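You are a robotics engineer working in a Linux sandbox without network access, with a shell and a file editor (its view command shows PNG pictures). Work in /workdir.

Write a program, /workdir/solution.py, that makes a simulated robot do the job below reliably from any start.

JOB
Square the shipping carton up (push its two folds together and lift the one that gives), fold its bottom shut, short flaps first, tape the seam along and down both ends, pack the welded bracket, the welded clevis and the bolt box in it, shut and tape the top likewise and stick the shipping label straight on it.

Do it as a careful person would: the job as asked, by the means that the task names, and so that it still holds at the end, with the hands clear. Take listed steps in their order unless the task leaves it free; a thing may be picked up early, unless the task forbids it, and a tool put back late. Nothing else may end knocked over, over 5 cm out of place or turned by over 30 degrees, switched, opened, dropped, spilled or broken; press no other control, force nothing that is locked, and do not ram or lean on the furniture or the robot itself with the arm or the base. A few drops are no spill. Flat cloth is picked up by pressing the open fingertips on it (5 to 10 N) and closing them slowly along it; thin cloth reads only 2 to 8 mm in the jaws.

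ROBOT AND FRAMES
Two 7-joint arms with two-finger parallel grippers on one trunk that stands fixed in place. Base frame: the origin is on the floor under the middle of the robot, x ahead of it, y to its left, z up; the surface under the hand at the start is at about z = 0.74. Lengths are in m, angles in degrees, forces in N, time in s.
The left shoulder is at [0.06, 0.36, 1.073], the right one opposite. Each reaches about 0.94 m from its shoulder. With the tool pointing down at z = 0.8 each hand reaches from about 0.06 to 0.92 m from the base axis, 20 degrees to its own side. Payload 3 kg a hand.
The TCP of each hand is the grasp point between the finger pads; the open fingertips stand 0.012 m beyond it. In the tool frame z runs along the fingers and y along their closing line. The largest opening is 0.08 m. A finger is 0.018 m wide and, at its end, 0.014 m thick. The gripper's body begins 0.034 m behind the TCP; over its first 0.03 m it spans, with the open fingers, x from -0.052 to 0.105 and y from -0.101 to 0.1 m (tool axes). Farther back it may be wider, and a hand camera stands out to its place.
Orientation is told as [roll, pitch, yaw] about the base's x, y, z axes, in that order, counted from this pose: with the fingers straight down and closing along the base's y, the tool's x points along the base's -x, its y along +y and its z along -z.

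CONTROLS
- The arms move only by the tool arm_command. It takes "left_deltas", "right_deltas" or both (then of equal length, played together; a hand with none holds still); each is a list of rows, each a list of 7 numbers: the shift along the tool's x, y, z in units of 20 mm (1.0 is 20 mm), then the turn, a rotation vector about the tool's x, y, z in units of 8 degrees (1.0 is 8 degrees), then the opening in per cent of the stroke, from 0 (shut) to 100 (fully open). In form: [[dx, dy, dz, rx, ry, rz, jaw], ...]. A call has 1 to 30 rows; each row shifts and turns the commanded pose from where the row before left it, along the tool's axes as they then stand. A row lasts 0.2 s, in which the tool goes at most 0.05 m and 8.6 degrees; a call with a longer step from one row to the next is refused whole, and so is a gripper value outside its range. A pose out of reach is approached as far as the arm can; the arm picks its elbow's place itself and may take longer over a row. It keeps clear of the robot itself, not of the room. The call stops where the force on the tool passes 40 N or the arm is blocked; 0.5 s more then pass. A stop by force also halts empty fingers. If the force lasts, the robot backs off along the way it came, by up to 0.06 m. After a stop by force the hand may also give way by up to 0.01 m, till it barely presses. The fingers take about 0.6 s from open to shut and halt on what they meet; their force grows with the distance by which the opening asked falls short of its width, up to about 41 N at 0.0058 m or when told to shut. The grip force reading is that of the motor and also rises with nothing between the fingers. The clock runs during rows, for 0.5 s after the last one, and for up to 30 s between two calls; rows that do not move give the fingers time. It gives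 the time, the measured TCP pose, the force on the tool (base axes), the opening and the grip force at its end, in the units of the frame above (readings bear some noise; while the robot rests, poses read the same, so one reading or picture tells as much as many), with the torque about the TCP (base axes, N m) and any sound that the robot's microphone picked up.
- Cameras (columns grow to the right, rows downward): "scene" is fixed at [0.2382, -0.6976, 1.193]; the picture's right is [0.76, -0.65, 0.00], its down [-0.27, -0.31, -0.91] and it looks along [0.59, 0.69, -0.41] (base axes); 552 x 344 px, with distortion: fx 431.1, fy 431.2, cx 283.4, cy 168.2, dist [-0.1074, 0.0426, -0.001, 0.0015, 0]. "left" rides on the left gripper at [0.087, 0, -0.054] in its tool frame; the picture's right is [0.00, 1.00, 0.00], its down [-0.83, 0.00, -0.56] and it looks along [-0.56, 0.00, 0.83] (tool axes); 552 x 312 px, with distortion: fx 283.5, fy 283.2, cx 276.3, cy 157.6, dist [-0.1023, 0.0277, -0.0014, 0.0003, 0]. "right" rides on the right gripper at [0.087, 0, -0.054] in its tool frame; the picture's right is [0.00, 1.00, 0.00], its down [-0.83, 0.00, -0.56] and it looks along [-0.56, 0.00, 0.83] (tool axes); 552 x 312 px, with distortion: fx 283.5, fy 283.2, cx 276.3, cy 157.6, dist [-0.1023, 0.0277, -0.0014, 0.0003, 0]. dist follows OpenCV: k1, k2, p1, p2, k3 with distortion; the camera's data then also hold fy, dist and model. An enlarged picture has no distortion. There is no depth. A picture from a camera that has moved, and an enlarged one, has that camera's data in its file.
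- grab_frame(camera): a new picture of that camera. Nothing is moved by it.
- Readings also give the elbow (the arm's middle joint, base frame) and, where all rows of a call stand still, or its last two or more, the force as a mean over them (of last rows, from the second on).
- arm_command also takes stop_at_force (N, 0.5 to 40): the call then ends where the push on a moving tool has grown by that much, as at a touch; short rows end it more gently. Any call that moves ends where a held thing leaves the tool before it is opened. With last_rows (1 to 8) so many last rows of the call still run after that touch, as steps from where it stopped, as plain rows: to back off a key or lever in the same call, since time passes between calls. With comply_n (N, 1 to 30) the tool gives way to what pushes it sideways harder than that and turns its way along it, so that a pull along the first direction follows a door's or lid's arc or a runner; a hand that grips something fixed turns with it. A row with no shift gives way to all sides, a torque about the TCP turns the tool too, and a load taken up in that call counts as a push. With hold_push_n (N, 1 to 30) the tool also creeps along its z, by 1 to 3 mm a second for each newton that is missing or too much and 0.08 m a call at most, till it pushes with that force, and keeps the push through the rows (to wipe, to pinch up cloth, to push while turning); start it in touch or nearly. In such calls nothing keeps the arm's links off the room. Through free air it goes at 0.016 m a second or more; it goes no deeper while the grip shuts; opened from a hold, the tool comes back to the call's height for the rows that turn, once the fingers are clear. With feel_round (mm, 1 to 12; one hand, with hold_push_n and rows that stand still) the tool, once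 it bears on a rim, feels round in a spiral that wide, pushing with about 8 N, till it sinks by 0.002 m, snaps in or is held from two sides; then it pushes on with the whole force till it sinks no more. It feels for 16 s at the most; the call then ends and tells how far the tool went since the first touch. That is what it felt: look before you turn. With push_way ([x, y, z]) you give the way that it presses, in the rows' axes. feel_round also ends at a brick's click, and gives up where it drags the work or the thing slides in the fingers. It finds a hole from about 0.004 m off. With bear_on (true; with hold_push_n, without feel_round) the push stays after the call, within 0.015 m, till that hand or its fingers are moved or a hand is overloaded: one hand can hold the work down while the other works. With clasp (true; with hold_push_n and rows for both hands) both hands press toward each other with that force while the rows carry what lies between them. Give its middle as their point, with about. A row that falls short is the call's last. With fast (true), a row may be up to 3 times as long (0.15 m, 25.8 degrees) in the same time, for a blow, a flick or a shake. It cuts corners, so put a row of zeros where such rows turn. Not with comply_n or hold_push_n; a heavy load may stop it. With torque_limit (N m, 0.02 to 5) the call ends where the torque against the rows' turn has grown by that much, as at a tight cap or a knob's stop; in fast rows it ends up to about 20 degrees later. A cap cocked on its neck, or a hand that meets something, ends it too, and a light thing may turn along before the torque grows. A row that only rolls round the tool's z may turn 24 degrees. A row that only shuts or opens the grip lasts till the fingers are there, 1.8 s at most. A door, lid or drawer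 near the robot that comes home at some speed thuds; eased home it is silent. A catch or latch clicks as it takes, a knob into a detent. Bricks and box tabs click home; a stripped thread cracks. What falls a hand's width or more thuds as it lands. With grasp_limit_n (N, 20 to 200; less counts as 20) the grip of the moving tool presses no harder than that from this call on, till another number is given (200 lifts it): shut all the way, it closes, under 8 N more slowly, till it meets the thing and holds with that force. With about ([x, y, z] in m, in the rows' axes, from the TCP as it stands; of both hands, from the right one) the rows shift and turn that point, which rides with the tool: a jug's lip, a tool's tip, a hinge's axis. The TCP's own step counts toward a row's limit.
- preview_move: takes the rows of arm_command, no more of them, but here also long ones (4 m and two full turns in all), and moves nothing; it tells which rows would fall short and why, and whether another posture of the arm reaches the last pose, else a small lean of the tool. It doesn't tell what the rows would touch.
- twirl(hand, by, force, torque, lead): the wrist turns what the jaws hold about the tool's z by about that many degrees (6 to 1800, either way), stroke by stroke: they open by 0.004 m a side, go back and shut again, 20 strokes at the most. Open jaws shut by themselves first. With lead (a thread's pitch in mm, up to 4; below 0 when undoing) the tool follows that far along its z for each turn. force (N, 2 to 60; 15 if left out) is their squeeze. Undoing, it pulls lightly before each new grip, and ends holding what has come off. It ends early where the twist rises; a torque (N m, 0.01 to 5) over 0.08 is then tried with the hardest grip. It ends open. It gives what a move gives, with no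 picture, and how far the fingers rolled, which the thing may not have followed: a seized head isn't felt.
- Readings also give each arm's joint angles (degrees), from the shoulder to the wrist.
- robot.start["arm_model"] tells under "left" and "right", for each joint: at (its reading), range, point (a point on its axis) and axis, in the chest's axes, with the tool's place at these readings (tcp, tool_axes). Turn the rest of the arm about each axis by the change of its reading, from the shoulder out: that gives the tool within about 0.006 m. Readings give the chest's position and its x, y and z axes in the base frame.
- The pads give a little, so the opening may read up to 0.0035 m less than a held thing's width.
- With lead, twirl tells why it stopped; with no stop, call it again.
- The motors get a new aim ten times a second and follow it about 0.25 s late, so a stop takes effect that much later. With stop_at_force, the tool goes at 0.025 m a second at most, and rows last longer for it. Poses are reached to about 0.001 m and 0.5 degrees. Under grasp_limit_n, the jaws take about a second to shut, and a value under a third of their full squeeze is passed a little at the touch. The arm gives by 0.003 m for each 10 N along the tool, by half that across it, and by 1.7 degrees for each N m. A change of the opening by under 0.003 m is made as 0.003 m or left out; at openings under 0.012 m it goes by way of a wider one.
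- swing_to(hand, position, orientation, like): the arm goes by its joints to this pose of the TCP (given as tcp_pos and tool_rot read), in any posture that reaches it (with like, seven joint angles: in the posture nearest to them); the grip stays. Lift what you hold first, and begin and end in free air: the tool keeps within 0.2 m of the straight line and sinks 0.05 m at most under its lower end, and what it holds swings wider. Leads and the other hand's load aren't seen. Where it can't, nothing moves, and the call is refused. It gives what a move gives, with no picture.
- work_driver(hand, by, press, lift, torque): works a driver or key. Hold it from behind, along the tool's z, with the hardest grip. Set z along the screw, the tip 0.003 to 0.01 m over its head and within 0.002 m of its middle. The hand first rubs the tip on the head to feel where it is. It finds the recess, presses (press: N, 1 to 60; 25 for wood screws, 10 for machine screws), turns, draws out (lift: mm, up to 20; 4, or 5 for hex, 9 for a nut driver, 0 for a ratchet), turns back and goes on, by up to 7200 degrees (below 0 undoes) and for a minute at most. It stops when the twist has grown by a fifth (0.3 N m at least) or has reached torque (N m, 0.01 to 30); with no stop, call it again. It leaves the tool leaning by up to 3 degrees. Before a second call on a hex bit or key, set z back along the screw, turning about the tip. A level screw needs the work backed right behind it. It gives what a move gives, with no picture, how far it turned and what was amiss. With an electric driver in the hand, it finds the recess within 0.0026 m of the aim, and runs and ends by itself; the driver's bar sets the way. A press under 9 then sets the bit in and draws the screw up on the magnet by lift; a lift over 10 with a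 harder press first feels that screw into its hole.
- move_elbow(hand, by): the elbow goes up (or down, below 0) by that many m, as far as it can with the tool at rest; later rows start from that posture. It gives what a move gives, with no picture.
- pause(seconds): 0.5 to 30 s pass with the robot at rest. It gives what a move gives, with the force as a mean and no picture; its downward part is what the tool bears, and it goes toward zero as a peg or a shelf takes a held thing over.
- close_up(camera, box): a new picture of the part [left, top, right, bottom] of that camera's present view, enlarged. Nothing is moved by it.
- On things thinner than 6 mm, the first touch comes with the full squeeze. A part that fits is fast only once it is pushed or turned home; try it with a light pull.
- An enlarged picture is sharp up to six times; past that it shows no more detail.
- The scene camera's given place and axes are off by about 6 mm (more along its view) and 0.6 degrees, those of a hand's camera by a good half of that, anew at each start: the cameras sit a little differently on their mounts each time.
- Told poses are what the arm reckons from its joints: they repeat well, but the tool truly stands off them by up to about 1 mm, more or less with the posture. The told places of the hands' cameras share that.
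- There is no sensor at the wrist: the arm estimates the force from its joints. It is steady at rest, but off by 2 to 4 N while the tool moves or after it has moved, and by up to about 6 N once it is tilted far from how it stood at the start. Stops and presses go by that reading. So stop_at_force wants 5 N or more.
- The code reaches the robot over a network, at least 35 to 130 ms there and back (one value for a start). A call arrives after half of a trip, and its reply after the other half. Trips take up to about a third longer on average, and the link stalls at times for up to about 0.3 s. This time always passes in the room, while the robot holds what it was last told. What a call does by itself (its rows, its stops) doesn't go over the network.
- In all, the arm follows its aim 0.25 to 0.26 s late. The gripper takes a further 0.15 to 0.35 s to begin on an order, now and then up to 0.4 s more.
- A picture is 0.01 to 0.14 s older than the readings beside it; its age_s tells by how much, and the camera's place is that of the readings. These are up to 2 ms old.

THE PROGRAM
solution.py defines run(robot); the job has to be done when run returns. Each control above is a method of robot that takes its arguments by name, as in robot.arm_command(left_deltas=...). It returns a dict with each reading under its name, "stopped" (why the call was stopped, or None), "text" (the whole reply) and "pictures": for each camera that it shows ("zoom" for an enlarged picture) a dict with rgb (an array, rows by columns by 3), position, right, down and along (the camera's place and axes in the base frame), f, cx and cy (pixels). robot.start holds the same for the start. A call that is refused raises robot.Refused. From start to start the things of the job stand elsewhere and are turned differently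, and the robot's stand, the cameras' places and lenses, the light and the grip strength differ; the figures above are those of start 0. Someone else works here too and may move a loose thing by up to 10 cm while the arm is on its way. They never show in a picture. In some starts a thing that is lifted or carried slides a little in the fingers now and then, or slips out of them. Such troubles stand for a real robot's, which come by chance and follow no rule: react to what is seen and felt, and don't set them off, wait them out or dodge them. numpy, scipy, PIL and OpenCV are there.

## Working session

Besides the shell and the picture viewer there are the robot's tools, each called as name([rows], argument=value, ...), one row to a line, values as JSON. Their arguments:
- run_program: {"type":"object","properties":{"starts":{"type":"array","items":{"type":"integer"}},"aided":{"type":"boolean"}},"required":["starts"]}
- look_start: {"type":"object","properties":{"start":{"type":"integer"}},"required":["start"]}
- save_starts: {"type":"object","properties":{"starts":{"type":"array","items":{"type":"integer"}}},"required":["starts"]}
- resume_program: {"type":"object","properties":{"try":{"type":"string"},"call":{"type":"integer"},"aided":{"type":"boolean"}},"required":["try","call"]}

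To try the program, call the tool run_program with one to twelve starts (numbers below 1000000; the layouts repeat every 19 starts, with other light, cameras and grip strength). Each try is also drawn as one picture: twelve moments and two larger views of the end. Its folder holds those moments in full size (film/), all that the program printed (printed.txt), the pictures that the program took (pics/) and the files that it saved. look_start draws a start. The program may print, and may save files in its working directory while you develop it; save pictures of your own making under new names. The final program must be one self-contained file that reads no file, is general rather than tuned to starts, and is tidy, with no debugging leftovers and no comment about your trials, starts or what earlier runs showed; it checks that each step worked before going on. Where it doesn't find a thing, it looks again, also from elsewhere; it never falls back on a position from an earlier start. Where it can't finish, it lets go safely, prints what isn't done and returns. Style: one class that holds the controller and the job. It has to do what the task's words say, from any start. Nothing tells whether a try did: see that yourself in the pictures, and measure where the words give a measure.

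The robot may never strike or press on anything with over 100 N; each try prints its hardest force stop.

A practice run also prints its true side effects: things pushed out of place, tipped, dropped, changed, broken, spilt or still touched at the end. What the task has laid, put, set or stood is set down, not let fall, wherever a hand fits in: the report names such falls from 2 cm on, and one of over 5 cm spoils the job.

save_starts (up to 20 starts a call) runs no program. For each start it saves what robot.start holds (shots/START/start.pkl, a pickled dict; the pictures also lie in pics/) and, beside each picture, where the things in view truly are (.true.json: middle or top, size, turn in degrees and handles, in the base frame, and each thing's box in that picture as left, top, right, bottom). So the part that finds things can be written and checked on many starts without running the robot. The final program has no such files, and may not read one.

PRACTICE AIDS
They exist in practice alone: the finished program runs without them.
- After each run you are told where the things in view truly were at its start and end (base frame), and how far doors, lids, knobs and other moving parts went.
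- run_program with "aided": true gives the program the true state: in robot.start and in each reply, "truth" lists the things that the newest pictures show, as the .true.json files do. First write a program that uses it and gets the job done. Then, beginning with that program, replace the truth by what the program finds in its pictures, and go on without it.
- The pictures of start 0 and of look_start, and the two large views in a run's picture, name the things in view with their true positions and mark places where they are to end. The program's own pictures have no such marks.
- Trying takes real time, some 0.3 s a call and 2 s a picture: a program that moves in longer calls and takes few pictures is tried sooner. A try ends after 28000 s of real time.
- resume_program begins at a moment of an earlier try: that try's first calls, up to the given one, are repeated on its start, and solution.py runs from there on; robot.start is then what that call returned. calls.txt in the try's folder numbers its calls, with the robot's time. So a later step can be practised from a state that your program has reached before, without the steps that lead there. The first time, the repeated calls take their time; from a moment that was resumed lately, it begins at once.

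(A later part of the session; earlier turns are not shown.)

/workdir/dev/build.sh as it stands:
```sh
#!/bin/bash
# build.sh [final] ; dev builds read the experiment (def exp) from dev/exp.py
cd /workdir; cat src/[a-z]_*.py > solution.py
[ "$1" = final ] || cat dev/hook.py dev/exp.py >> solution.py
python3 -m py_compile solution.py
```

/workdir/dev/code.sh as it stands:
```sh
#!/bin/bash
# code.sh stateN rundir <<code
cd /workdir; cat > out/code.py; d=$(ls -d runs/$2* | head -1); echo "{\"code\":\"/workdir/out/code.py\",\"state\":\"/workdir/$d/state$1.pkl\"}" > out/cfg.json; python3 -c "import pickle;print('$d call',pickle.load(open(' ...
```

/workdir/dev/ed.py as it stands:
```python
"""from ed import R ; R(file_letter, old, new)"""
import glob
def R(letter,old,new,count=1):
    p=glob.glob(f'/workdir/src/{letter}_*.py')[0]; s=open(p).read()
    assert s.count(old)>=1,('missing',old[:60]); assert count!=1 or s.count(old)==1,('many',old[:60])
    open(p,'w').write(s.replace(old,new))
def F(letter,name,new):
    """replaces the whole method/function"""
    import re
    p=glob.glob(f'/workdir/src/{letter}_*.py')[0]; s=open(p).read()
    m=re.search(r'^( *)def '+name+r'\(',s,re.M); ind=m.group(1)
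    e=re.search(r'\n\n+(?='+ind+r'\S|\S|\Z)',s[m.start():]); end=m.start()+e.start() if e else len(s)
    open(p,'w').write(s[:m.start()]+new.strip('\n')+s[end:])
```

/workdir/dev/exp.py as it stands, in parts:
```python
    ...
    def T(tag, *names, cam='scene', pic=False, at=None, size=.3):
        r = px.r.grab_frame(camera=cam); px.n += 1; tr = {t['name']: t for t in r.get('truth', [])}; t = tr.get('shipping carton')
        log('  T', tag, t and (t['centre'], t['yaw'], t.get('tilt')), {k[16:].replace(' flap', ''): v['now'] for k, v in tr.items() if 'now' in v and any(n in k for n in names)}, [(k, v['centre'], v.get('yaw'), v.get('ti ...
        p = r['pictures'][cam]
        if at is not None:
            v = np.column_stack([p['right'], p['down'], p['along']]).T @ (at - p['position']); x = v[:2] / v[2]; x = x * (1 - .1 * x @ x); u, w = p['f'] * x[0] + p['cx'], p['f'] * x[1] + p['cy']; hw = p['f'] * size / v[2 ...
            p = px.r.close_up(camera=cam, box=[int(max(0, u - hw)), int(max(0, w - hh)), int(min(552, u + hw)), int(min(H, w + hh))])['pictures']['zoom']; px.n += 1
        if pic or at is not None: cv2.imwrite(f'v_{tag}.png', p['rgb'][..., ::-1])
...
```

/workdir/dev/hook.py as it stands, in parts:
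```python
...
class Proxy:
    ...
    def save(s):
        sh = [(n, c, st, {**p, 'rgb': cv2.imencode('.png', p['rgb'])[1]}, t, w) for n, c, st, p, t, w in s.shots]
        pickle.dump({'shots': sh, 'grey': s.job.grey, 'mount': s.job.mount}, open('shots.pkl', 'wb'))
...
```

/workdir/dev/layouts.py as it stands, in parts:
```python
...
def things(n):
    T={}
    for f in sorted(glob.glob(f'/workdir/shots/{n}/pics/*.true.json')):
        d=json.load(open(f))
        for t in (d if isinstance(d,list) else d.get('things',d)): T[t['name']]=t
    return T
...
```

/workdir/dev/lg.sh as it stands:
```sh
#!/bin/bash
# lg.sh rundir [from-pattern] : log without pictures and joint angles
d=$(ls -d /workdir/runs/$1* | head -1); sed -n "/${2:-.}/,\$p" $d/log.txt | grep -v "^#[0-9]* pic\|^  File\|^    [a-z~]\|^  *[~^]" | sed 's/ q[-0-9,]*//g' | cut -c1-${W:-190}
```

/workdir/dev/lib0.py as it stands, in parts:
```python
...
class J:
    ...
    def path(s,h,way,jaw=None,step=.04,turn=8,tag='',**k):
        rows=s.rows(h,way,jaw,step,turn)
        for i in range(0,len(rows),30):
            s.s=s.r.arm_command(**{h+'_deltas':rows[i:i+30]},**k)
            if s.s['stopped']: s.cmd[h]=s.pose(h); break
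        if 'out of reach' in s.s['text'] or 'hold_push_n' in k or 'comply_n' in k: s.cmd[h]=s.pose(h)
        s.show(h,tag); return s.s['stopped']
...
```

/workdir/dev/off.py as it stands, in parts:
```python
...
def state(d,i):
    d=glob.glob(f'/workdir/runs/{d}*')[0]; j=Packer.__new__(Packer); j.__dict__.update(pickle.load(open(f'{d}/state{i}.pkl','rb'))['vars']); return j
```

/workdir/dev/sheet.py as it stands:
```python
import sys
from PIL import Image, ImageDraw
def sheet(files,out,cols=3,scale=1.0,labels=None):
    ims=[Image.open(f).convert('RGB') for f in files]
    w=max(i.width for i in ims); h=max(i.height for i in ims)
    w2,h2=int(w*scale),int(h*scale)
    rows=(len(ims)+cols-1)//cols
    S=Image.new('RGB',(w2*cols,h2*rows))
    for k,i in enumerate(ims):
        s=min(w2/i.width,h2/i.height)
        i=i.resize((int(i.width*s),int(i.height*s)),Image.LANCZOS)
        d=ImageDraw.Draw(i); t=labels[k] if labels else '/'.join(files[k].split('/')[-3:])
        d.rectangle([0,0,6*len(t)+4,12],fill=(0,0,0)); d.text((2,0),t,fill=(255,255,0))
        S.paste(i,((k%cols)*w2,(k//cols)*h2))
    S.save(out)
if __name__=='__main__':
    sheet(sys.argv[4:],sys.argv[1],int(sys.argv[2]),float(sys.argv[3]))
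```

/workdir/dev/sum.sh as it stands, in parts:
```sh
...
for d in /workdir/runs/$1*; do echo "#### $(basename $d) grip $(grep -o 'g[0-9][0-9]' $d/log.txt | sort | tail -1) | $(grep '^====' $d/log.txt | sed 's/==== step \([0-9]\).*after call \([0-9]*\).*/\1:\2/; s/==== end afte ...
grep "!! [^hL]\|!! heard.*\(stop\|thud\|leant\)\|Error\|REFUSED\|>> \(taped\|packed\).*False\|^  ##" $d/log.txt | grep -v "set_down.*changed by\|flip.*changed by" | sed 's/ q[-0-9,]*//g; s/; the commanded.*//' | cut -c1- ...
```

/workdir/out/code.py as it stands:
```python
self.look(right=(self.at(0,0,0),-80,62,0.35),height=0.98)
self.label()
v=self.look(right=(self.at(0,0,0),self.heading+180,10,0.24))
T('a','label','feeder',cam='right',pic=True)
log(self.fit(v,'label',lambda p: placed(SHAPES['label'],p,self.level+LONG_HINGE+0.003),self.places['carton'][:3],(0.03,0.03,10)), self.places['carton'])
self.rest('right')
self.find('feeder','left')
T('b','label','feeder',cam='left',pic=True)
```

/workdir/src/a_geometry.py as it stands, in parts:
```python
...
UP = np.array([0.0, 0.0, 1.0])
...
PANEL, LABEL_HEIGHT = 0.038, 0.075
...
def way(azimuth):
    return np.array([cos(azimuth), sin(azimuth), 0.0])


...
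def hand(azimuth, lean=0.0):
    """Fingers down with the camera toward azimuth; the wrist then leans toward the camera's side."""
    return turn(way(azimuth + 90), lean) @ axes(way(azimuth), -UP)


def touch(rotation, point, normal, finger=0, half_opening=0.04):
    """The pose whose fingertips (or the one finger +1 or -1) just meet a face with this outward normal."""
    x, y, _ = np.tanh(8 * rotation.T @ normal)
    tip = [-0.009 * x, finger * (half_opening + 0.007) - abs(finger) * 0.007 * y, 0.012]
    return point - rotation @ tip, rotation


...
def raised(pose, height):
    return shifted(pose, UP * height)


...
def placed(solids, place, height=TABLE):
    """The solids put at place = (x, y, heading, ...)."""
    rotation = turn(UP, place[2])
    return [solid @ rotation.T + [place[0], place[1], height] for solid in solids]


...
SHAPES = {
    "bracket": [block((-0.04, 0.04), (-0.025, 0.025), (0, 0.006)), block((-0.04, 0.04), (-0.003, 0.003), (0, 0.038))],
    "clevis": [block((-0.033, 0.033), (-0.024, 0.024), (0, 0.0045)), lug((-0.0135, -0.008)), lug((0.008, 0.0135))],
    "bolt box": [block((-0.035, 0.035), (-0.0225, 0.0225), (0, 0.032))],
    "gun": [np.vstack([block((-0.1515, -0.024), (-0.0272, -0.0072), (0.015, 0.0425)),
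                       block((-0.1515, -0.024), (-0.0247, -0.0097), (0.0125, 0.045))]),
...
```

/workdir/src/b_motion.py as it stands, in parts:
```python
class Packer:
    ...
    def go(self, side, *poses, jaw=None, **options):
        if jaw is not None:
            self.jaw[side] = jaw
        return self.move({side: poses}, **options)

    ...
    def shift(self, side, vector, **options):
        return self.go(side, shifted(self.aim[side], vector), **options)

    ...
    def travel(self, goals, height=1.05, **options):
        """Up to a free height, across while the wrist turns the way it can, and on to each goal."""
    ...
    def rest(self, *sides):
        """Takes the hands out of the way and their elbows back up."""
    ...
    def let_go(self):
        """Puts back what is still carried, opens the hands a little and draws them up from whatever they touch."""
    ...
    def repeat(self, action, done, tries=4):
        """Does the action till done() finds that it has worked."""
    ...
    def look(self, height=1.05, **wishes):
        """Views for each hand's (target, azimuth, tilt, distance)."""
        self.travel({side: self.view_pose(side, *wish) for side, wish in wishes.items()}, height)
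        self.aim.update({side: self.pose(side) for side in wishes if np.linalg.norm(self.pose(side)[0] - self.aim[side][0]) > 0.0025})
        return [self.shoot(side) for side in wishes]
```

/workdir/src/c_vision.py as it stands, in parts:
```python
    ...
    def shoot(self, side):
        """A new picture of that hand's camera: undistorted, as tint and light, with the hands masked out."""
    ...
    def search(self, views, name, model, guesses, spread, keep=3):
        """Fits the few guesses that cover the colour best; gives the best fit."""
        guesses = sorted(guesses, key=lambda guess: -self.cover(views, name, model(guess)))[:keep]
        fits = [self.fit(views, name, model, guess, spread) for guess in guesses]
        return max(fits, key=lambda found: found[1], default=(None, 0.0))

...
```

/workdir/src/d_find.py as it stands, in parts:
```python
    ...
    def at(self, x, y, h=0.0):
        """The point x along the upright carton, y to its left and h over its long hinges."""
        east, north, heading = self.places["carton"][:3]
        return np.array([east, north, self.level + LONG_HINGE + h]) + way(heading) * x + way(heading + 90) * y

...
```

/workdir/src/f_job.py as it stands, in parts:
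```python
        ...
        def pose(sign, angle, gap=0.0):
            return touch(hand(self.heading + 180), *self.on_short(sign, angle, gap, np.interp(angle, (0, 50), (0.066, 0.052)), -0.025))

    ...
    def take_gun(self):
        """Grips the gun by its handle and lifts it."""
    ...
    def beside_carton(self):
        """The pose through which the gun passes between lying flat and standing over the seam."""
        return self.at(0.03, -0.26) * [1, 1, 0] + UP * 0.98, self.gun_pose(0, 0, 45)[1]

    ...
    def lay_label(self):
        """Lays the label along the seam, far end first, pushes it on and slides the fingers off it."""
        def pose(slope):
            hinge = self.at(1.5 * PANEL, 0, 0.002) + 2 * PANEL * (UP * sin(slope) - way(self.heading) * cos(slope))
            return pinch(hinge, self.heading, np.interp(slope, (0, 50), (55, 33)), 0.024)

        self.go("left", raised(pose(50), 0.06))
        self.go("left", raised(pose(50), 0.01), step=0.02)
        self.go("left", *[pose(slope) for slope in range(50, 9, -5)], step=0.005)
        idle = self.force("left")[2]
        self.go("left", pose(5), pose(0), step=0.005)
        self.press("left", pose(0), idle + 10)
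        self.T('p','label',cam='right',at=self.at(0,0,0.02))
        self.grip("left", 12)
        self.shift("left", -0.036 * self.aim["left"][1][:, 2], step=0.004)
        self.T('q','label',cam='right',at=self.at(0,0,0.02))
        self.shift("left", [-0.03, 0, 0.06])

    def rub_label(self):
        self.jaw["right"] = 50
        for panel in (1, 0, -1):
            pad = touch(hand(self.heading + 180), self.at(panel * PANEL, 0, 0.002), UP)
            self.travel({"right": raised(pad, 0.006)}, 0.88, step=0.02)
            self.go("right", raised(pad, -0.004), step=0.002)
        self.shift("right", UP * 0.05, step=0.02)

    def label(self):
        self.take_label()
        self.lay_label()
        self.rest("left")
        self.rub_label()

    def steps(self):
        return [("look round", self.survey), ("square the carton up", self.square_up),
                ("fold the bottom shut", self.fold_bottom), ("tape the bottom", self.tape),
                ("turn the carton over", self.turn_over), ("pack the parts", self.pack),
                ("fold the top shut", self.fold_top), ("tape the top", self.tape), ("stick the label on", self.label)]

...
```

```bash
cd /workdir; W=260 dev/lg.sh 076 | tail -38; python3 dev/sheet.py out/a.png 2 1 runs/076_start0/v_{p,q,a,b}.png
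```

```text
#388 792 look/travel R 714,-394,1001 F-1,-2,0 w48.0
#390 795 look/travel L 767,142,969 F1,2,-0 w79.7
  >> spot feeder [ 0.8215  0.142  -0.2453] match 1.00 truth ([0.846, 0.14, 0.777], -90.0, 0)
#392 800 take_label/travel L 704,144,896 F-1,4,2 w71.6
#393 802 label/take_label L 724,143,835 F-1,4,2 w71.6
#394 805 label/take_label L 774,143,836 F-1,3,3 w71.6
#395 807 take_label/grip L 777,144,838 F1,2,4 w0.3g41
#396 811 label/take_label L 744,144,956 F-1,2,2 w0.3g41
#397 813 label/lay_label L 652,-188,982 F-2,3,3 w0.3g41
#398 814 label/lay_label L 652,-187,933 F-1,3,3 w0.3g41
#399 818 label/lay_label L 634,-187,887 F-1,3,2 w0.3g41
#400 820 label/lay_label L 635,-187,877 F-2,4,6 w0.3g41
#401 820 lay_label/press L 635,-187,877 F-3,5,8 w0.3g41
#402 821 lay_label/press L 635,-187,877 F-4,6,11 w0.3g42
  T p ([0.677, -0.267, 0.792], 177.0, 90) {} [('shipping label', [0.686, -0.193, 0.86], -93.0, 0), ('label feeder', [0.846, 0.14, 0.777], -90.0, 0)] L [-3.7, 5.6, 11.2] R [-1.0, -1.8, -0.3]
#405 823 lay_label/grip L 635,-187,877 F-1,3,1 w10.2
#406 826 label/lay_label L 614,-185,901 F-0,3,1 w10.2
  T ([0.677, -0.267, 0.792], 177.0, 90) {} [('shipping label', [0.678, -0.192, 0.845], -93.0, 0), ('label feeder', [0.846, 0.14, 0.777], -90.0, 0)] L [-0.3, 2.7, 0.8] R [-0.7, -1.9, -0.3]
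#409 827 label/lay_label L 585,-185,960 F0,2,1 w10.2
#410 831 rest/travel L 501,502,1070 F-1,2,-1 w10.2
#411 836 rub_label/travel R 717,-191,864 F-1,-2,0 w40.0
#412 837 label/rub_label R 716,-191,857 F-5,-2,7 w40.0
#413 839 rub_label/travel R 679,-190,863 F-2,-1,0 w40.0
#414 840 label/rub_label R 679,-190,857 F-5,-2,9 w40.0
#415 842 rub_label/travel R 640,-188,863 F-1,-1,-0 w40.0
#416 843 label/rub_label R 641,-188,857 F-4,-2,8 w40.0
#417 844 label/rub_label R 640,-188,903 F-2,-1,-2 w40.0
#418 847 look/travel R 695,-190,995 F0,-0,1 w40.0
  T a ([0.677, -0.267, 0.792], 177.0, 90) {} [('shipping label', [0.678, -0.192, 0.845], -93.0, 0), ('label feeder', [0.846, 0.14, 0.777], -90.0, 0)] L [0.0, 1.9, 1.6] R [0.1, -0.4, 0.9]
(array([ 0.6788, -0.1917, -2.5693]), np.float64(1.0)) [ 0.6765 -0.1899 -2.531  92.2543]
#421 850 rest/travel R 500,-500,1070 F-1,-1,-1 w40.0
#422 854 look/travel L 766,143,962 F-1,1,1 w10.2
  >> spot feeder [0.8208 0.1417 0.1182] match 1.00 truth ([0.846, 0.14, 0.777], -90.0, 0)
  T b ([0.677, -0.267, 0.792], 177.0, 90) {} [('shipping label', [0.678, -0.192, 0.845], -93.0, 0), ('label feeder', [0.846, 0.14, 0.777], -90.0, 0)] L [-1.3, 0.6, 1.1] R [-0.7, -1.4, -0.7]
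```

View /workdir/out/a.png

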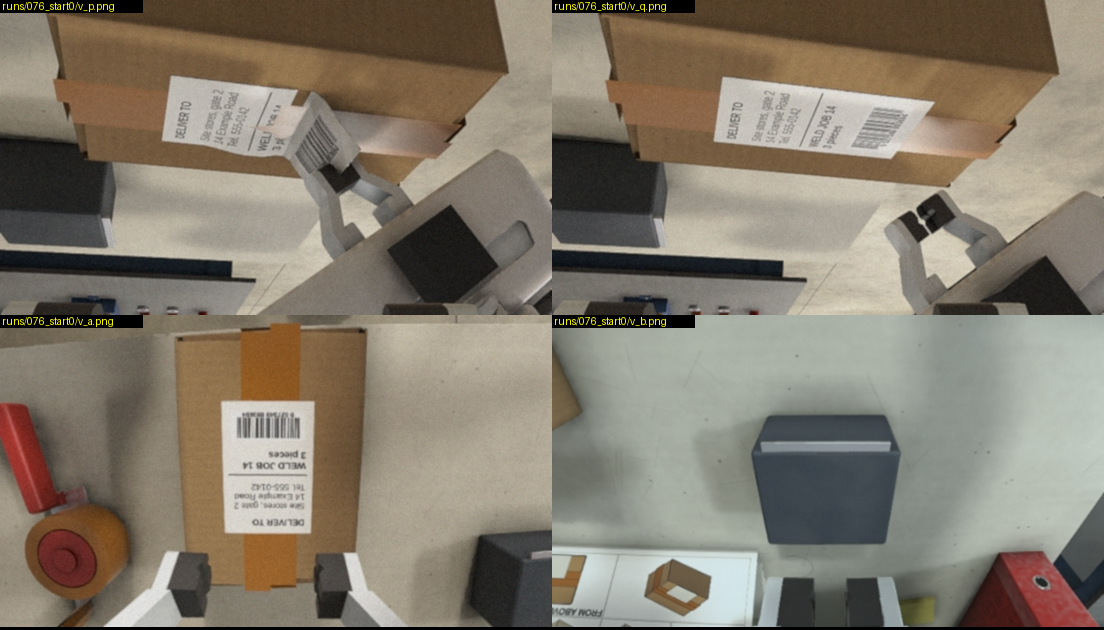

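```bash
cd /workdir; for d in runs/060* runs/069* runs/071*; do echo $d $(grep "hold_longs L" $d/log.txt | grep -o " w-\?0\.[0-9]g*[0-9]*" | tr '\n' ' ') / $(grep "turn_carton/grip" $d/log.txt | grep -o " w[0-9.]*g[0-9]*" | tr '\n' ' '); done
```

```text
runs/060_start100 /
runs/060_start101 /
runs/060_start102 /
runs/060_start103 /
runs/060_start104 /
runs/060_start105 /
runs/060_start106 /
runs/060_start107 /
runs/060_start108 /
runs/060_start109 /
runs/069_start57 /
runs/071_start0 w0.0g31 w0.0g31 / w3.1g41
runs/071_start100 /
runs/071_start102 w0.0g26 w0.0g26 / w3.0g33
runs/071_start105 /
```

```bash
cd /workdir/dev; python3 - <<'E'
from ed import *
R('f','''        self.T('p','label',cam='right',at=self.at(0,0,0.02))
''','')
R('f','''        self.T('q','label',cam='right',at=self.at(0,0,0.02))
''','')
R('f','''        self.go("left", raised(pose(50), 0.06))
''','''        self.go("left", raised(pose(50), 0.06), jaw=0)
''')
R('f','''        self.shift("left", [-0.03, 0, 0.06])
''','''        self.shift("left", [-0.03, 0, 0.06])
        self.rest("left")
''')
F('f','rub_label','''
    def rub_label(self):
        self.jaw["right"] = 50
        for panel in (1, 0, -1):
            middle = np.array([*self.places["label"][:2], self.at(0, 0, 0.002)[2]]) + way(self.heading) * panel * PANEL
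            pad = touch(hand(self.heading + 180), middle, UP)
            self.travel({"right": raised(pad, 0.006)}, 0.88, step=0.02)
            self.go("right", raised(pad, -0.005), step=0.002)
        self.shift("right", UP * 0.05, step=0.02)

    def labelled(self):
        """Whether the label shows on the carton's top; notes its place."""
        views = self.look(right=(self.at(0, 0), self.heading + 180, 10, 0.24))
        guesses = [(*self.at(x, y)[:2], self.heading + turned)
                   for x in (0, -0.03, 0.03) for y in (0, -0.02, 0.02) for turned in (0, -20, 20)]
        self.places["label"], match = self.search(
            views, "label", lambda place: placed(SHAPES["label"], place, self.at(0, 0, 0.002)[2]), guesses, (0.03, 0.03, 10))
        return match > 0.6
''')
F('f','label','''
    def label(self):
        self.rest("right")
        self.repeat(self.take_label, lambda: 0.00015 < self.state["left_width"] < 0.002)
        self.repeat(self.lay_label, self.labelled, 3)
        self.rub_label()
        if not self.labelled() or abs(self.places["label"][2] - self.heading) > 5:
            raise RuntimeError("the label doesn't sit straight")
''')
E
cd ..; grep -l "held thing left" runs/*/log.txt | tr '\n' ' '; echo; for d in $(grep -l "held thing left" runs/*/log.txt); do echo $d; grep -B3 -m1 "held thing left" $d | sed 's/ q[-0-9,]*//g' | cut -c1-130; done | head -70
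```

```text
runs/057_start57/log.txt runs/059_start57/log.txt runs/060_start103/log.txt runs/060_start106/log.txt runs/060_start107/log.txt runs/060_start108/log.txt runs/069_start57/log.txt 
runs/057_start57/log.txt
#128 252  R 834,-214,1140 F1,-1,-5 w22.0
  T a0 ([0.63, -0.258, 0.866], -10.0, 90) {'left bottom': 89.7, 'left wall': 87.4, 'front bottom': 90.0, 'back bottom': 90.0, 'bac
#131 254  R 837,-214,1121 F1,-0,-2 w0.0 !! heard: thud stopped in row 3 (right hand): the held thing left the tool; the commanded 
runs/059_start57/log.txt
  T a4 ([0.63, -0.258, 0.866], -10.0, 90) {} [('red tape gun', [0.745, -0.455, 0.96], 10.0, 10)] L [-0.7, 0.1, 9.9] R [-0.5, -1.1,
[-0.1, 0.39, -0.06]
  T a4s ([0.63, -0.258, 0.866], -10.0, 90) {} [('red tape gun', [0.746, -0.455, 0.96], 10.0, 10)] L [-0.7, 0.1, 9.9] R [-0.5, -1.1
#140 251  R 686,-471,963 F1,-1,-1 w0.0g18 !! stopped in row 2 (right hand): the held thing left the tool; the commanded pose is no
runs/060_start103/log.txt
#95 137  R 678,-507,770 F-0,-1,1 w80.1
#96 139 grip R 678,-507,770 F-3,-0,7 w21.9g44
@ 139 grip gun:-53,18,0 t0 w21.9 g44 bra:3,-0,10 t0 w6.0 g44
#99 141  R 678,-507,866 F1,0,1 w0.0g32 !! stopped in row 4 (right hand): the held thing left the tool; the commanded pose is now t
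runs/060_start106/log.txt
#10 19 pick L 762,276,767 F0,-0,3 w53.0
#11 20 pick/grip L 762,276,768 F1,-1,2 w27.9g22
#12 22 pick L 762,276,797 F2,1,-4 w27.9g22
#13 23  L 762,276,918 F1,-0,1 w0.0g17 !! heard: thud stopped in row 3 (left hand): the held thing left the tool; the commanded pos
runs/060_start107/log.txt
@ 38      gun:-48,17,22 t24 w22.1 g24 cle:1,1,8 t0 w28.1 g24
#27 41  L 716,168,889 F-0,0,-2 w28.1g24 R 745,-632,890 F-1,-2,-3 w22.1g24
@ 41      gun:-48,18,22 t24 w22.1 g24 cle:1,0,9 t0 w28.1 g24
#30 44  L 716,169,930 F1,-0,-2 w28.1g24 R 745,-632,931 F-0,-2,0 w0.0g18 !! stopped in row 11 (right hand): the held thing left the
runs/060_start108/log.txt
#9 14 pick L 609,265,828 F0,-0,-2 w53.0
#10 17 pick L 609,265,769 F-1,0,-2 w53.0
#11 18 pick/grip L 609,266,769 F-1,0,-2 w27.9g27
#12 20 pick L 609,265,799 F2,2,-2 w0.0g21 !! stopped in row 3 (left hand): the held thing left the tool; the commanded pose is now
runs/069_start57/log.txt
#228 470 relay/pick L 704,284,768 F1,-0,2 w52.5
#229 471 pick/grip L 704,284,768 F0,-1,2 w28.0g23
#230 472 relay/pick L 705,285,796 F1,-1,-1 w27.8g23
#231 475 relay/travel L 578,160,798 F-0,-1,1 w0.0g18 !! stopped in row 10 (left hand): the held thing left the tool; the commanded
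```

```bash
cd /workdir; ls runs/057_start57/film | tr '\n' ' '; grep -A6 -m1 "held thing left" runs/057_start57/log.txt | grep -o "red tape gun[^)]*)"; python3 - <<'E'
import sys,glob,pickle,cv2,numpy as np
sys.path.insert(0,'dev')
from sheet import sheet
from PIL import Image
fs=[]
for r in ('057_start57','059_start57','060_start107','060_start103'):
    im=Image.open(f'runs/{r}/film.png').crop((0,600,1280,1000)); im.save(f'out/t_{r}.png'); fs.append(f'out/t_{r}.png')
sheet(fs[:3],'out/a.png',1,0.9)
E
python3 - <<'E'
import sys; sys.path.insert(0,'/workdir/dev')
from layouts import things
for n in range(19):
    t=things(n); g=t.get('red tape gun'); 
    print(n, g and (g['centre'],g['yaw']), [(k,v['centre'][:2]) for k,v in t.items() if 'carton' not in k and k not in('red tape gun','welded bracket','welded clevis','bolt box','shipping label') and 'centre' in v and v['centre'][2]>.74 and v['centre'][0]<1.3 and abs(v['centre'][1])<.9][:5])
E
```

```text
00_147s.png 01_156s.png 02_165s.png 03_176s.png 04_185s.png 05_197s.png 06_211s.png 07_223s.png 08_235s.png 09_252s.png 10_252s.png 11_254s.png 0 None [('label feeder', [0.846, 0.14])]
1 None []
2 None [('label feeder', [0.846, -0.06])]
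3 None []
4 None [('label feeder', [0.766, 0.05])]
5 None []
6 None [('label feeder', [0.854, -0.028])]
7 None []
8 None [('label feeder', [0.825, 0.131])]
9 None [('label feeder', [0.846, -0.01])]
10 None [('label feeder', [0.846, 0.04])]
11 None [('label feeder', [0.877, 0.046])]
12 ([0.794, -0.606, 0.769], 10.0) [('label feeder', [0.896, -0.01])]
13 None [('label feeder', [0.8, 0.067])]
14 None [('label feeder', [0.846, 0.04])]
15 None [('label feeder', [0.818, 0.029])]
16 None []
17 ([0.738, -0.644, 0.769], 26.0) []
18 ([0.744, -0.656, 0.769], 10.0) [('label feeder', [0.846, -0.06])]
```

View /workdir/out/a.png

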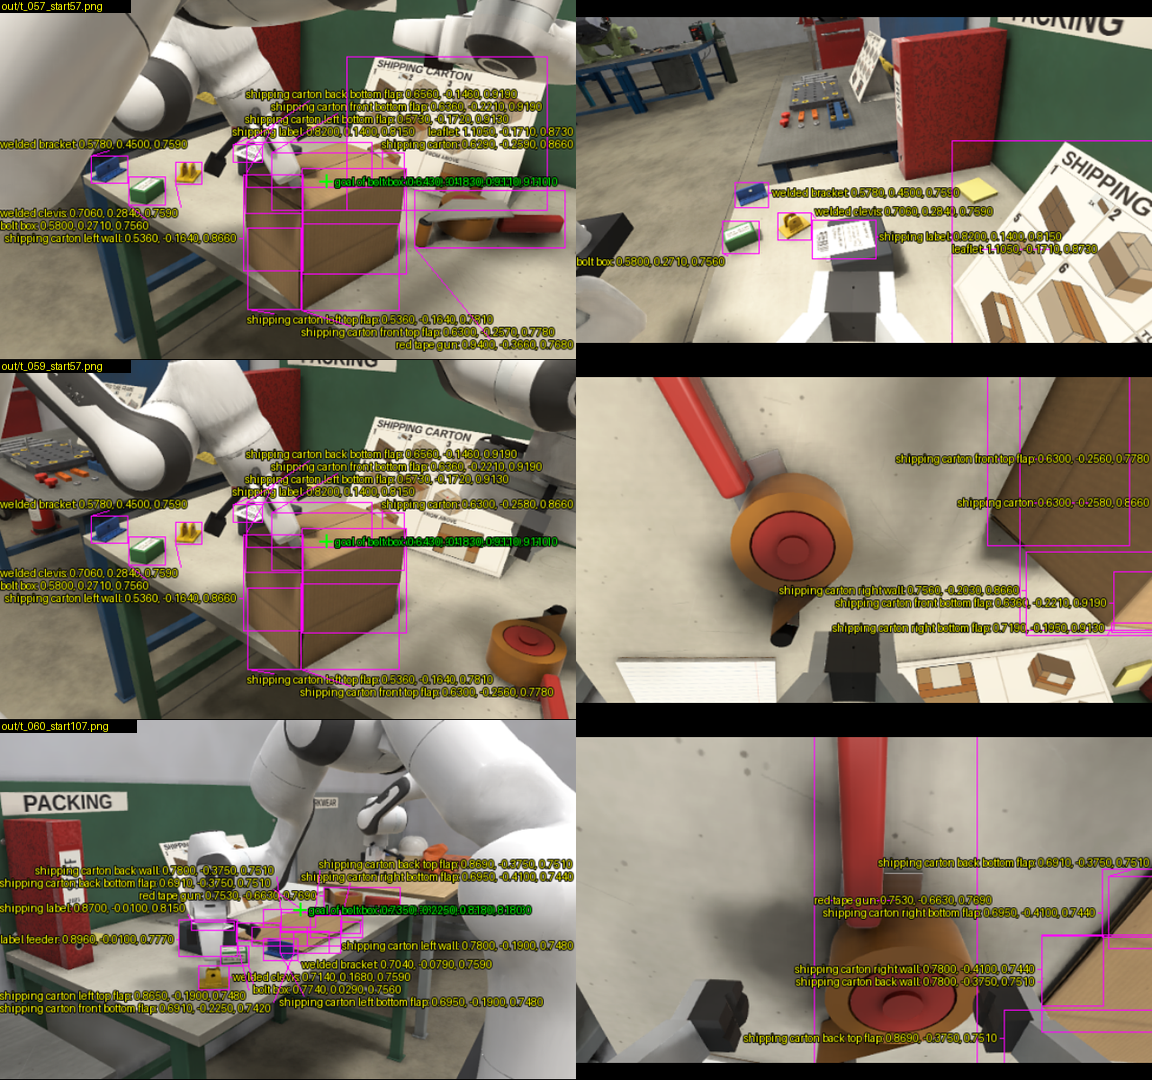

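```bash
cd /workdir; echo 0 > out/count; dev/code.sh 3 071_start0 <<'E'
k=int(open('/workdir/out/count').read()); open('/workdir/out/count','w').write(str(k+1))
gun=self.gun_pose
self.take_gun()
way_=[self.beside_carton(), gun(0.145, 0.03, 8, y=-0.12), gun(0.14, -0.02, 5), gun(0.133, -0.054, 5)]
self.go('right',*way_[:k%4+1])
self.shoot('right'); T('h','gun',cam='right',pic=True)
self.go('right',self.aim['right'],self.aim['right'],self.aim['right'],jaw=33)
self.state=px.pause(seconds=2)
T('a','gun','leaflet',pic=True)
self.carried=None
self.let_go(); self.rest('left','right')
self.look(left=((0.85,-0.1),150,22,0.45),right=((0.85,-0.45),200,22,0.45))
T('b','gun',cam='right',pic=True); T('c','gun',cam='left',pic=True)
self.look(right=((0.88,-0.25),240,35,0.45))
T('d','gun',cam='right',pic=True)
E
```

```text
runs/071_start0 call 119
```

resume_program(try="071_start0", call=119, aided=true)

```text
start 0: the program ran to its end; ended at 270 s after 29 calls; force stops 0; side effects: none; picture: runs/077_start0/film.png
truly, at the start (base frame, m): shipping carton middle [0.73, -0.075, 0.742], turned -90.0 degrees; welded bracket middle [0.712, 0.127, 0.759], turned -101.0 degrees; shipping carton inside top [0.685, -0.075, 0.818], turned -90.0 degrees; welded clevis middle [0.706, 0.284, 0.759], turned 32.0 degrees; bolt box middle [0.587, 0.106, 0.756], turned 147.0 degrees; shipping label middle [0.82, 0.14, 0.815], turned -90.0 degrees; shipping carton back bottom flap middle [0.641, -0.225, 0.751], turned to 0.0 degrees (shut 90.0, open 0.0); shipping carton right bottom flap middle [0.645, -0.26, 0.744], turned to -0.0 degrees (shut 90.0, open 0.0); shipping carton back wall middle [0.73, -0.225, 0.751], turned to 178.0 degrees (shut 90.0, open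 0.0); shipping carton right wall middle [0.73, -0.26, 0.744], turned to 2.0 degrees (shut 90.0, open 0.0); shipping carton front bottom flap middle [0.641, -0.075, 0.742], turned to 0.0 degrees (shut 90.0, open 0.0); shipping carton left bottom flap middle [0.645, -0.04, 0.748], turned to 0.0 degrees (shut 90.0, open 0.0); shipping carton back top flap middle [0.819, -0.225, 0.751], turned to 0.0 degrees (shut 90.0, open 0.0); shipping carton right top flap middle [0.815, -0.26, 0.744], turned to -0.0 degrees (shut 90.0, open 0.0); label feeder middle [0.846, 0.14, 0.777], turned -90.0 degrees; shipping carton left wall middle [0.73, -0.04, 0.748], turned to 2.0 degrees (shut 90.0, open 0.0)
truly, at the end (base frame, m): shipping carton middle [0.643, -0.255, 0.866], turned -11.0 degrees; welded bracket middle [0.574, 0.451, 0.759], turned -160.0 degrees; shipping carton inside top [0.658, -0.18, 0.911], turned -11.0 degrees; welded clevis middle [0.706, 0.284, 0.759], turned 32.0 degrees; bolt box middle [0.575, 0.331, 0.756], turned -160.0 degrees; shipping label middle [0.82, 0.14, 0.815], turned -90.0 degrees; shipping carton back bottom flap middle [0.672, -0.136, 0.94], turned to 52.6 degrees (shut 90.0, open 0.0); shipping carton front bottom flap middle [0.649, -0.226, 0.94], turned to 52.5 degrees (shut 90.0, open 0.0); shipping carton right bottom flap middle [0.733, -0.194, 0.914], turned to 88.7 degrees (shut 90.0, open 0.0); shipping carton back wall middle [0.678, -0.106, 0.866], turned to 92.2 degrees (shut 90.0, open 0.0); shipping carton left bottom flap middle [0.588, -0.168, 0.914], turned to 88.7 degrees (shut 90.0, open 0.0); shipping carton right wall middle [0.77, -0.202, 0.866], turned to 87.8 degrees (shut 90.0, open 0.0); red tape gun middle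 [0.943, -0.464, 0.789], turned 175.0 degrees; shipping carton left wall middle [0.551, -0.159, 0.866], turned to 87.8 degrees (shut 90.0, open 0.0); shipping carton right top flap middle [0.77, -0.202, 0.782], turned to -0.0 degrees (shut 90.0, open 0.0); shipping carton back top flap middle [0.678, -0.107, 0.778], turned to 1.9 degrees (shut 90.0, open 0.0)
truly, parts that move: shipping carton back bottom flap turns from 90 (shut) to 0 (open) degrees: 0 at the start, -1.5 to 90.1 on the way, 52.6 at the end; shipping carton right bottom flap turns from 90 (shut) to 0 (open) degrees: -0 at the start, -0 to 118.1 on the way, 88.7 at the end; shipping carton back wall turns from 90 (shut) to 0 (open) degrees: 178 at the start, 45 to 178 on the way, 92.2 at the end; shipping carton right wall turns from 90 (shut) to 0 (open) degrees: 2 at the start, 2 to 135 on the way, 87.8 at the end; shipping carton front bottom flap turns from 90 (shut) to 0 (open) degrees: 0 at the start, -1.5 to 90.1 on the way, 52.5 at the end; shipping carton left bottom flap turns from 90 (shut) to 0 (open) degrees: 0 at the start, 0 to 115.4 on the way, 88.7 at the end; shipping carton back top flap turns from 90 (shut) to 0 (open) degrees: 0 at the start, -0.4 to 5.7 on the way, 1.9 at the end; shipping carton right top flap turns from 90 (shut) to 0 (open) degrees: -0 at the start, -0 to -0 on the way, -0 at the end
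```

resume_program(try="071_start0", call=119, aided=true)

```text
start 0: the program ran to its end; ended at 271 s after 29 calls; force stops 0; side effects: none; picture: runs/078_start0/film.png
truly, at the start (base frame, m): shipping carton middle [0.73, -0.075, 0.742], turned -90.0 degrees; welded bracket middle [0.712, 0.127, 0.759], turned -101.0 degrees; shipping carton inside top [0.685, -0.075, 0.818], turned -90.0 degrees; welded clevis middle [0.706, 0.284, 0.759], turned 32.0 degrees; bolt box middle [0.587, 0.106, 0.756], turned 147.0 degrees; shipping label middle [0.82, 0.14, 0.815], turned -90.0 degrees; shipping carton back bottom flap middle [0.641, -0.225, 0.751], turned to 0.0 degrees (shut 90.0, open 0.0); shipping carton right bottom flap middle [0.645, -0.26, 0.744], turned to -0.0 degrees (shut 90.0, open 0.0); shipping carton back wall middle [0.73, -0.225, 0.751], turned to 178.0 degrees (shut 90.0, open 0.0); shipping carton right wall middle [0.73, -0.26, 0.744], turned to 2.0 degrees (shut 90.0, open 0.0); shipping carton front bottom flap middle [0.641, -0.075, 0.742], turned to 0.0 degrees (shut 90.0, open 0.0); shipping carton left bottom flap middle [0.645, -0.04, 0.748], turned to 0.0 degrees (shut 90.0, open 0.0); shipping carton back top flap middle [0.819, -0.225, 0.751], turned to 0.0 degrees (shut 90.0, open 0.0); shipping carton right top flap middle [0.815, -0.26, 0.744], turned to -0.0 degrees (shut 90.0, open 0.0); label feeder middle [0.846, 0.14, 0.777], turned -90.0 degrees; shipping carton left wall middle [0.73, -0.04, 0.748], turned to 2.0 degrees (shut 90.0, open 0.0)
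truly, at the end (base frame, m): shipping carton middle [0.643, -0.255, 0.866], turned -11.0 degrees; welded bracket middle [0.574, 0.451, 0.759], turned -160.0 degrees; shipping carton inside top [0.658, -0.179, 0.911], turned -11.0 degrees; welded clevis middle [0.706, 0.284, 0.759], turned 32.0 degrees; bolt box middle [0.575, 0.331, 0.756], turned -160.0 degrees; shipping label middle [0.82, 0.14, 0.815], turned -90.0 degrees; shipping carton back bottom flap middle [0.672, -0.135, 0.94], turned to 52.6 degrees (shut 90.0, open 0.0); shipping carton front bottom flap middle [0.649, -0.225, 0.94], turned to 52.5 degrees (shut 90.0, open 0.0); shipping carton back wall middle [0.678, -0.105, 0.866], turned to 92.3 degrees (shut 90.0, open 0.0); shipping carton right bottom flap middle [0.733, -0.192, 0.914], turned to 88.7 degrees (shut 90.0, open 0.0); shipping carton left bottom flap middle [0.588, -0.168, 0.914], turned to 88.7 degrees (shut 90.0, open 0.0); shipping carton right wall middle [0.77, -0.2, 0.866], turned to 87.7 degrees (shut 90.0, open 0.0); shipping carton left wall middle [0.551, -0.159, 0.866], turned to 87.7 degrees (shut 90.0, open 0.0); shipping carton right top flap middle [0.77, -0.201, 0.782], turned to -0.0 degrees (shut 90.0, open 0.0); shipping carton back top flap middle [0.677, -0.106, 0.778], turned to 1.8 degrees (shut 90.0, open 0.0); shipping carton front top flap middle [0.643, -0.254, 0.778], turned to 0.6 degrees (shut 90.0, open 0.0)
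truly, parts that move: shipping carton back bottom flap turns from 90 (shut) to 0 (open) degrees: 0 at the start, 0 to 90 on the way, 52.6 at the end; shipping carton right bottom flap turns from 90 (shut) to 0 (open) degrees: -0 at the start, -0 to 88.7 on the way, 88.7 at the end; shipping carton back wall turns from 90 (shut) to 0 (open) degrees: 178 at the start, 92.3 to 178 on the way, 92.3 at the end; shipping carton right wall turns from 90 (shut) to 0 (open) degrees: 2 at the start, 2 to 87.7 on the way, 87.7 at the end; shipping carton front bottom flap turns from 90 (shut) to 0 (open) degrees: 0 at the start, 0 to 89.9 on the way, 52.5 at the end; shipping carton left bottom flap turns from 90 (shut) to 0 (open) degrees: 0 at the start, 0 to 89.7 on the way, 88.7 at the end; shipping carton back top flap turns from 90 (shut) to 0 (open) degrees: 0 at the start, 0 to 1.8 on the way, 1.8 at the end; shipping carton right top flap turns from 90 (shut) to 0 (open) degrees: -0 at the start, -0 to -0 on the way, -0 at the end
```

resume_program(try="071_start0", call=119, aided=true)

```text
start 0: the program ran to its end; ended at 272 s after 29 calls; force stops 0; side effects: none; picture: runs/079_start0/film.png
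truly, at the start (base frame, m): shipping carton middle [0.73, -0.075, 0.742], turned -90.0 degrees; welded bracket middle [0.712, 0.127, 0.759], turned -101.0 degrees; shipping carton inside top [0.685, -0.075, 0.818], turned -90.0 degrees; welded clevis middle [0.706, 0.284, 0.759], turned 32.0 degrees; bolt box middle [0.587, 0.106, 0.756], turned 147.0 degrees; shipping label middle [0.82, 0.14, 0.815], turned -90.0 degrees; shipping carton back bottom flap middle [0.641, -0.225, 0.751], turned to 0.0 degrees (shut 90.0, open 0.0); shipping carton right bottom flap middle [0.645, -0.26, 0.744], turned to -0.0 degrees (shut 90.0, open 0.0); shipping carton back wall middle [0.73, -0.225, 0.751], turned to 178.0 degrees (shut 90.0, open 0.0); shipping carton right wall middle [0.73, -0.26, 0.744], turned to 2.0 degrees (shut 90.0, open 0.0); shipping carton front bottom flap middle [0.641, -0.075, 0.742], turned to 0.0 degrees (shut 90.0, open 0.0); shipping carton left bottom flap middle [0.645, -0.04, 0.748], turned to 0.0 degrees (shut 90.0, open 0.0); shipping carton back top flap middle [0.819, -0.225, 0.751], turned to 0.0 degrees (shut 90.0, open 0.0); shipping carton right top flap middle [0.815, -0.26, 0.744], turned to -0.0 degrees (shut 90.0, open 0.0); label feeder middle [0.846, 0.14, 0.777], turned -90.0 degrees; shipping carton left wall middle [0.73, -0.04, 0.748], turned to 2.0 degrees (shut 90.0, open 0.0)
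truly, at the end (base frame, m): shipping carton middle [0.643, -0.255, 0.866], turned -11.0 degrees; welded bracket middle [0.574, 0.451, 0.759], turned -160.0 degrees; shipping carton inside top [0.658, -0.18, 0.911], turned -11.0 degrees; welded clevis middle [0.706, 0.284, 0.759], turned 32.0 degrees; bolt box middle [0.575, 0.331, 0.756], turned -160.0 degrees; shipping label middle [0.82, 0.14, 0.815], turned -90.0 degrees; shipping carton back bottom flap middle [0.673, -0.135, 0.94], turned to 52.7 degrees (shut 90.0, open 0.0); shipping carton front bottom flap middle [0.649, -0.225, 0.94], turned to 52.5 degrees (shut 90.0, open 0.0); shipping carton right bottom flap middle [0.733, -0.193, 0.914], turned to 88.7 degrees (shut 90.0, open 0.0); shipping carton back wall middle [0.678, -0.105, 0.866], turned to 92.3 degrees (shut 90.0, open 0.0); shipping carton left bottom flap middle [0.588, -0.167, 0.914], turned to 88.7 degrees (shut 90.0, open 0.0); shipping carton right wall middle [0.771, -0.202, 0.866], turned to 87.7 degrees (shut 90.0, open 0.0); shipping carton left wall middle [0.551, -0.158, 0.866], turned to 87.7 degrees (shut 90.0, open 0.0); shipping carton right top flap middle [0.77, -0.202, 0.782], turned to 1.3 degrees (shut 90.0, open 0.0); shipping carton back top flap middle [0.678, -0.106, 0.778], turned to 1.7 degrees (shut 90.0, open 0.0); shipping carton front top flap middle [0.643, -0.255, 0.778], turned to 0.4 degrees (shut 90.0, open 0.0)
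truly, parts that move: shipping carton back bottom flap turns from 90 (shut) to 0 (open) degrees: 0 at the start, 0 to 90 on the way, 52.7 at the end; shipping carton right bottom flap turns from 90 (shut) to 0 (open) degrees: -0 at the start, -0 to 89.7 on the way, 88.7 at the end; shipping carton back wall turns from 90 (shut) to 0 (open) degrees: 178 at the start, 92.3 to 178 on the way, 92.3 at the end; shipping carton right wall turns from 90 (shut) to 0 (open) degrees: 2 at the start, 2 to 87.7 on the way, 87.7 at the end; shipping carton front bottom flap turns from 90 (shut) to 0 (open) degrees: 0 at the start, 0 to 89.9 on the way, 52.5 at the end; shipping carton left bottom flap turns from 90 (shut) to 0 (open) degrees: 0 at the start, 0 to 89.7 on the way, 88.7 at the end; shipping carton back top flap turns from 90 (shut) to 0 (open) degrees: 0 at the start, 0 to 1.7 on the way, 1.7 at the end; shipping carton right top flap turns from 90 (shut) to 0 (open) degrees: -0 at the start, -0 to 1.3 on the way, 1.3 at the end
```

resume_program(try="071_start0", call=119, aided=true)

```text
start 0: the program ran to its end; ended at 272 s after 29 calls; force stops 0; side effects: none; picture: runs/080_start0/film.png
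truly, at the start (base frame, m): shipping carton middle [0.73, -0.075, 0.742], turned -90.0 degrees; welded bracket middle [0.712, 0.127, 0.759], turned -101.0 degrees; shipping carton inside top [0.685, -0.075, 0.818], turned -90.0 degrees; welded clevis middle [0.706, 0.284, 0.759], turned 32.0 degrees; bolt box middle [0.587, 0.106, 0.756], turned 147.0 degrees; shipping label middle [0.82, 0.14, 0.815], turned -90.0 degrees; shipping carton back bottom flap middle [0.641, -0.225, 0.751], turned to 0.0 degrees (shut 90.0, open 0.0); shipping carton right bottom flap middle [0.645, -0.26, 0.744], turned to -0.0 degrees (shut 90.0, open 0.0); shipping carton back wall middle [0.73, -0.225, 0.751], turned to 178.0 degrees (shut 90.0, open 0.0); shipping carton right wall middle [0.73, -0.26, 0.744], turned to 2.0 degrees (shut 90.0, open 0.0); shipping carton front bottom flap middle [0.641, -0.075, 0.742], turned to 0.0 degrees (shut 90.0, open 0.0); shipping carton left bottom flap middle [0.645, -0.04, 0.748], turned to 0.0 degrees (shut 90.0, open 0.0); shipping carton back top flap middle [0.819, -0.225, 0.751], turned to 0.0 degrees (shut 90.0, open 0.0); shipping carton right top flap middle [0.815, -0.26, 0.744], turned to -0.0 degrees (shut 90.0, open 0.0); label feeder middle [0.846, 0.14, 0.777], turned -90.0 degrees; shipping carton left wall middle [0.73, -0.04, 0.748], turned to 2.0 degrees (shut 90.0, open 0.0)
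truly, at the end (base frame, m): shipping carton middle [0.576, -0.244, 0.866], turned -4.0 degrees; welded bracket middle [0.574, 0.451, 0.759], turned -160.0 degrees; shipping carton inside top [0.581, -0.168, 0.911], turned -4.0 degrees; welded clevis middle [0.706, 0.284, 0.759], turned 32.0 degrees; bolt box middle [0.575, 0.331, 0.756], turned -160.0 degrees; shipping label middle [0.82, 0.14, 0.815], turned -90.0 degrees; shipping carton back bottom flap middle [0.591, -0.122, 0.94], turned to 52.6 degrees (shut 90.0, open 0.0); shipping carton right bottom flap middle [0.658, -0.172, 0.914], turned to 88.7 degrees (shut 90.0, open 0.0); shipping carton back wall middle [0.593, -0.092, 0.866], turned to 92.3 degrees (shut 90.0, open 0.0); shipping carton front bottom flap middle [0.578, -0.214, 0.94], turned to 52.5 degrees (shut 90.0, open 0.0); shipping carton right wall middle [0.696, -0.176, 0.866], turned to 87.7 degrees (shut 90.0, open 0.0); shipping carton left bottom flap middle [0.511, -0.164, 0.914], turned to 88.7 degrees (shut 90.0, open 0.0); red tape gun middle [0.885, -0.221, 0.799], turned 170.0 degrees; shipping carton back top flap middle [0.593, -0.093, 0.778], turned to 1.5 degrees (shut 90.0, open 0.0); shipping carton left wall middle [0.473, -0.159, 0.866], turned to 87.7 degrees (shut 90.0, open 0.0); shipping carton right top flap middle [0.695, -0.176, 0.782], turned to 1.5 degrees (shut 90.0, open 0.0)
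truly, parts that move: shipping carton back bottom flap turns from 90 (shut) to 0 (open) degrees: 0 at the start, 0 to 90 on the way, 52.6 at the end; shipping carton right bottom flap turns from 90 (shut) to 0 (open) degrees: -0 at the start, -0 to 89.7 on the way, 88.7 at the end; shipping carton back wall turns from 90 (shut) to 0 (open) degrees: 178 at the start, 92.3 to 178 on the way, 92.3 at the end; shipping carton right wall turns from 90 (shut) to 0 (open) degrees: 2 at the start, 2 to 87.7 on the way, 87.7 at the end; shipping carton front bottom flap turns from 90 (shut) to 0 (open) degrees: 0 at the start, 0 to 89.9 on the way, 52.5 at the end; shipping carton left bottom flap turns from 90 (shut) to 0 (open) degrees: 0 at the start, 0 to 89.7 on the way, 88.7 at the end; shipping carton back top flap turns from 90 (shut) to 0 (open) degrees: 0 at the start, 0 to 1.5 on the way, 1.5 at the end; shipping carton right top flap turns from 90 (shut) to 0 (open) degrees: -0 at the start, -0 to 2.4 on the way, 1.5 at the end
```

```bash
cd /workdir; for r in 077 078 079 080; do grep "  T [abcd] " runs/${r}_start0/log.txt | grep -o "('\(red tape gun\|leaflet\)[^)]*)" | sort -u | tr '\n' ' '; echo; done; python3 dev/sheet.py out/a.png 4 0.62 $(for r in 077 078 079 080; do for t in h a b d; do echo runs/${r}_start0/v_$t.png; done; done)
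```

```text
('red tape gun', [0.716, -0.454, 0.907], -7.0, 93) ('red tape gun', [0.943, -0.464, 0.789], 175.0, 90) 
('red tape gun', [0.92, -0.225, 0.769], 138.0, 0) 

('red tape gun', [0.84, -0.202, 0.894], -10.0, 90) ('red tape gun', [0.885, -0.221, 0.799], 170.0, 90) 
```

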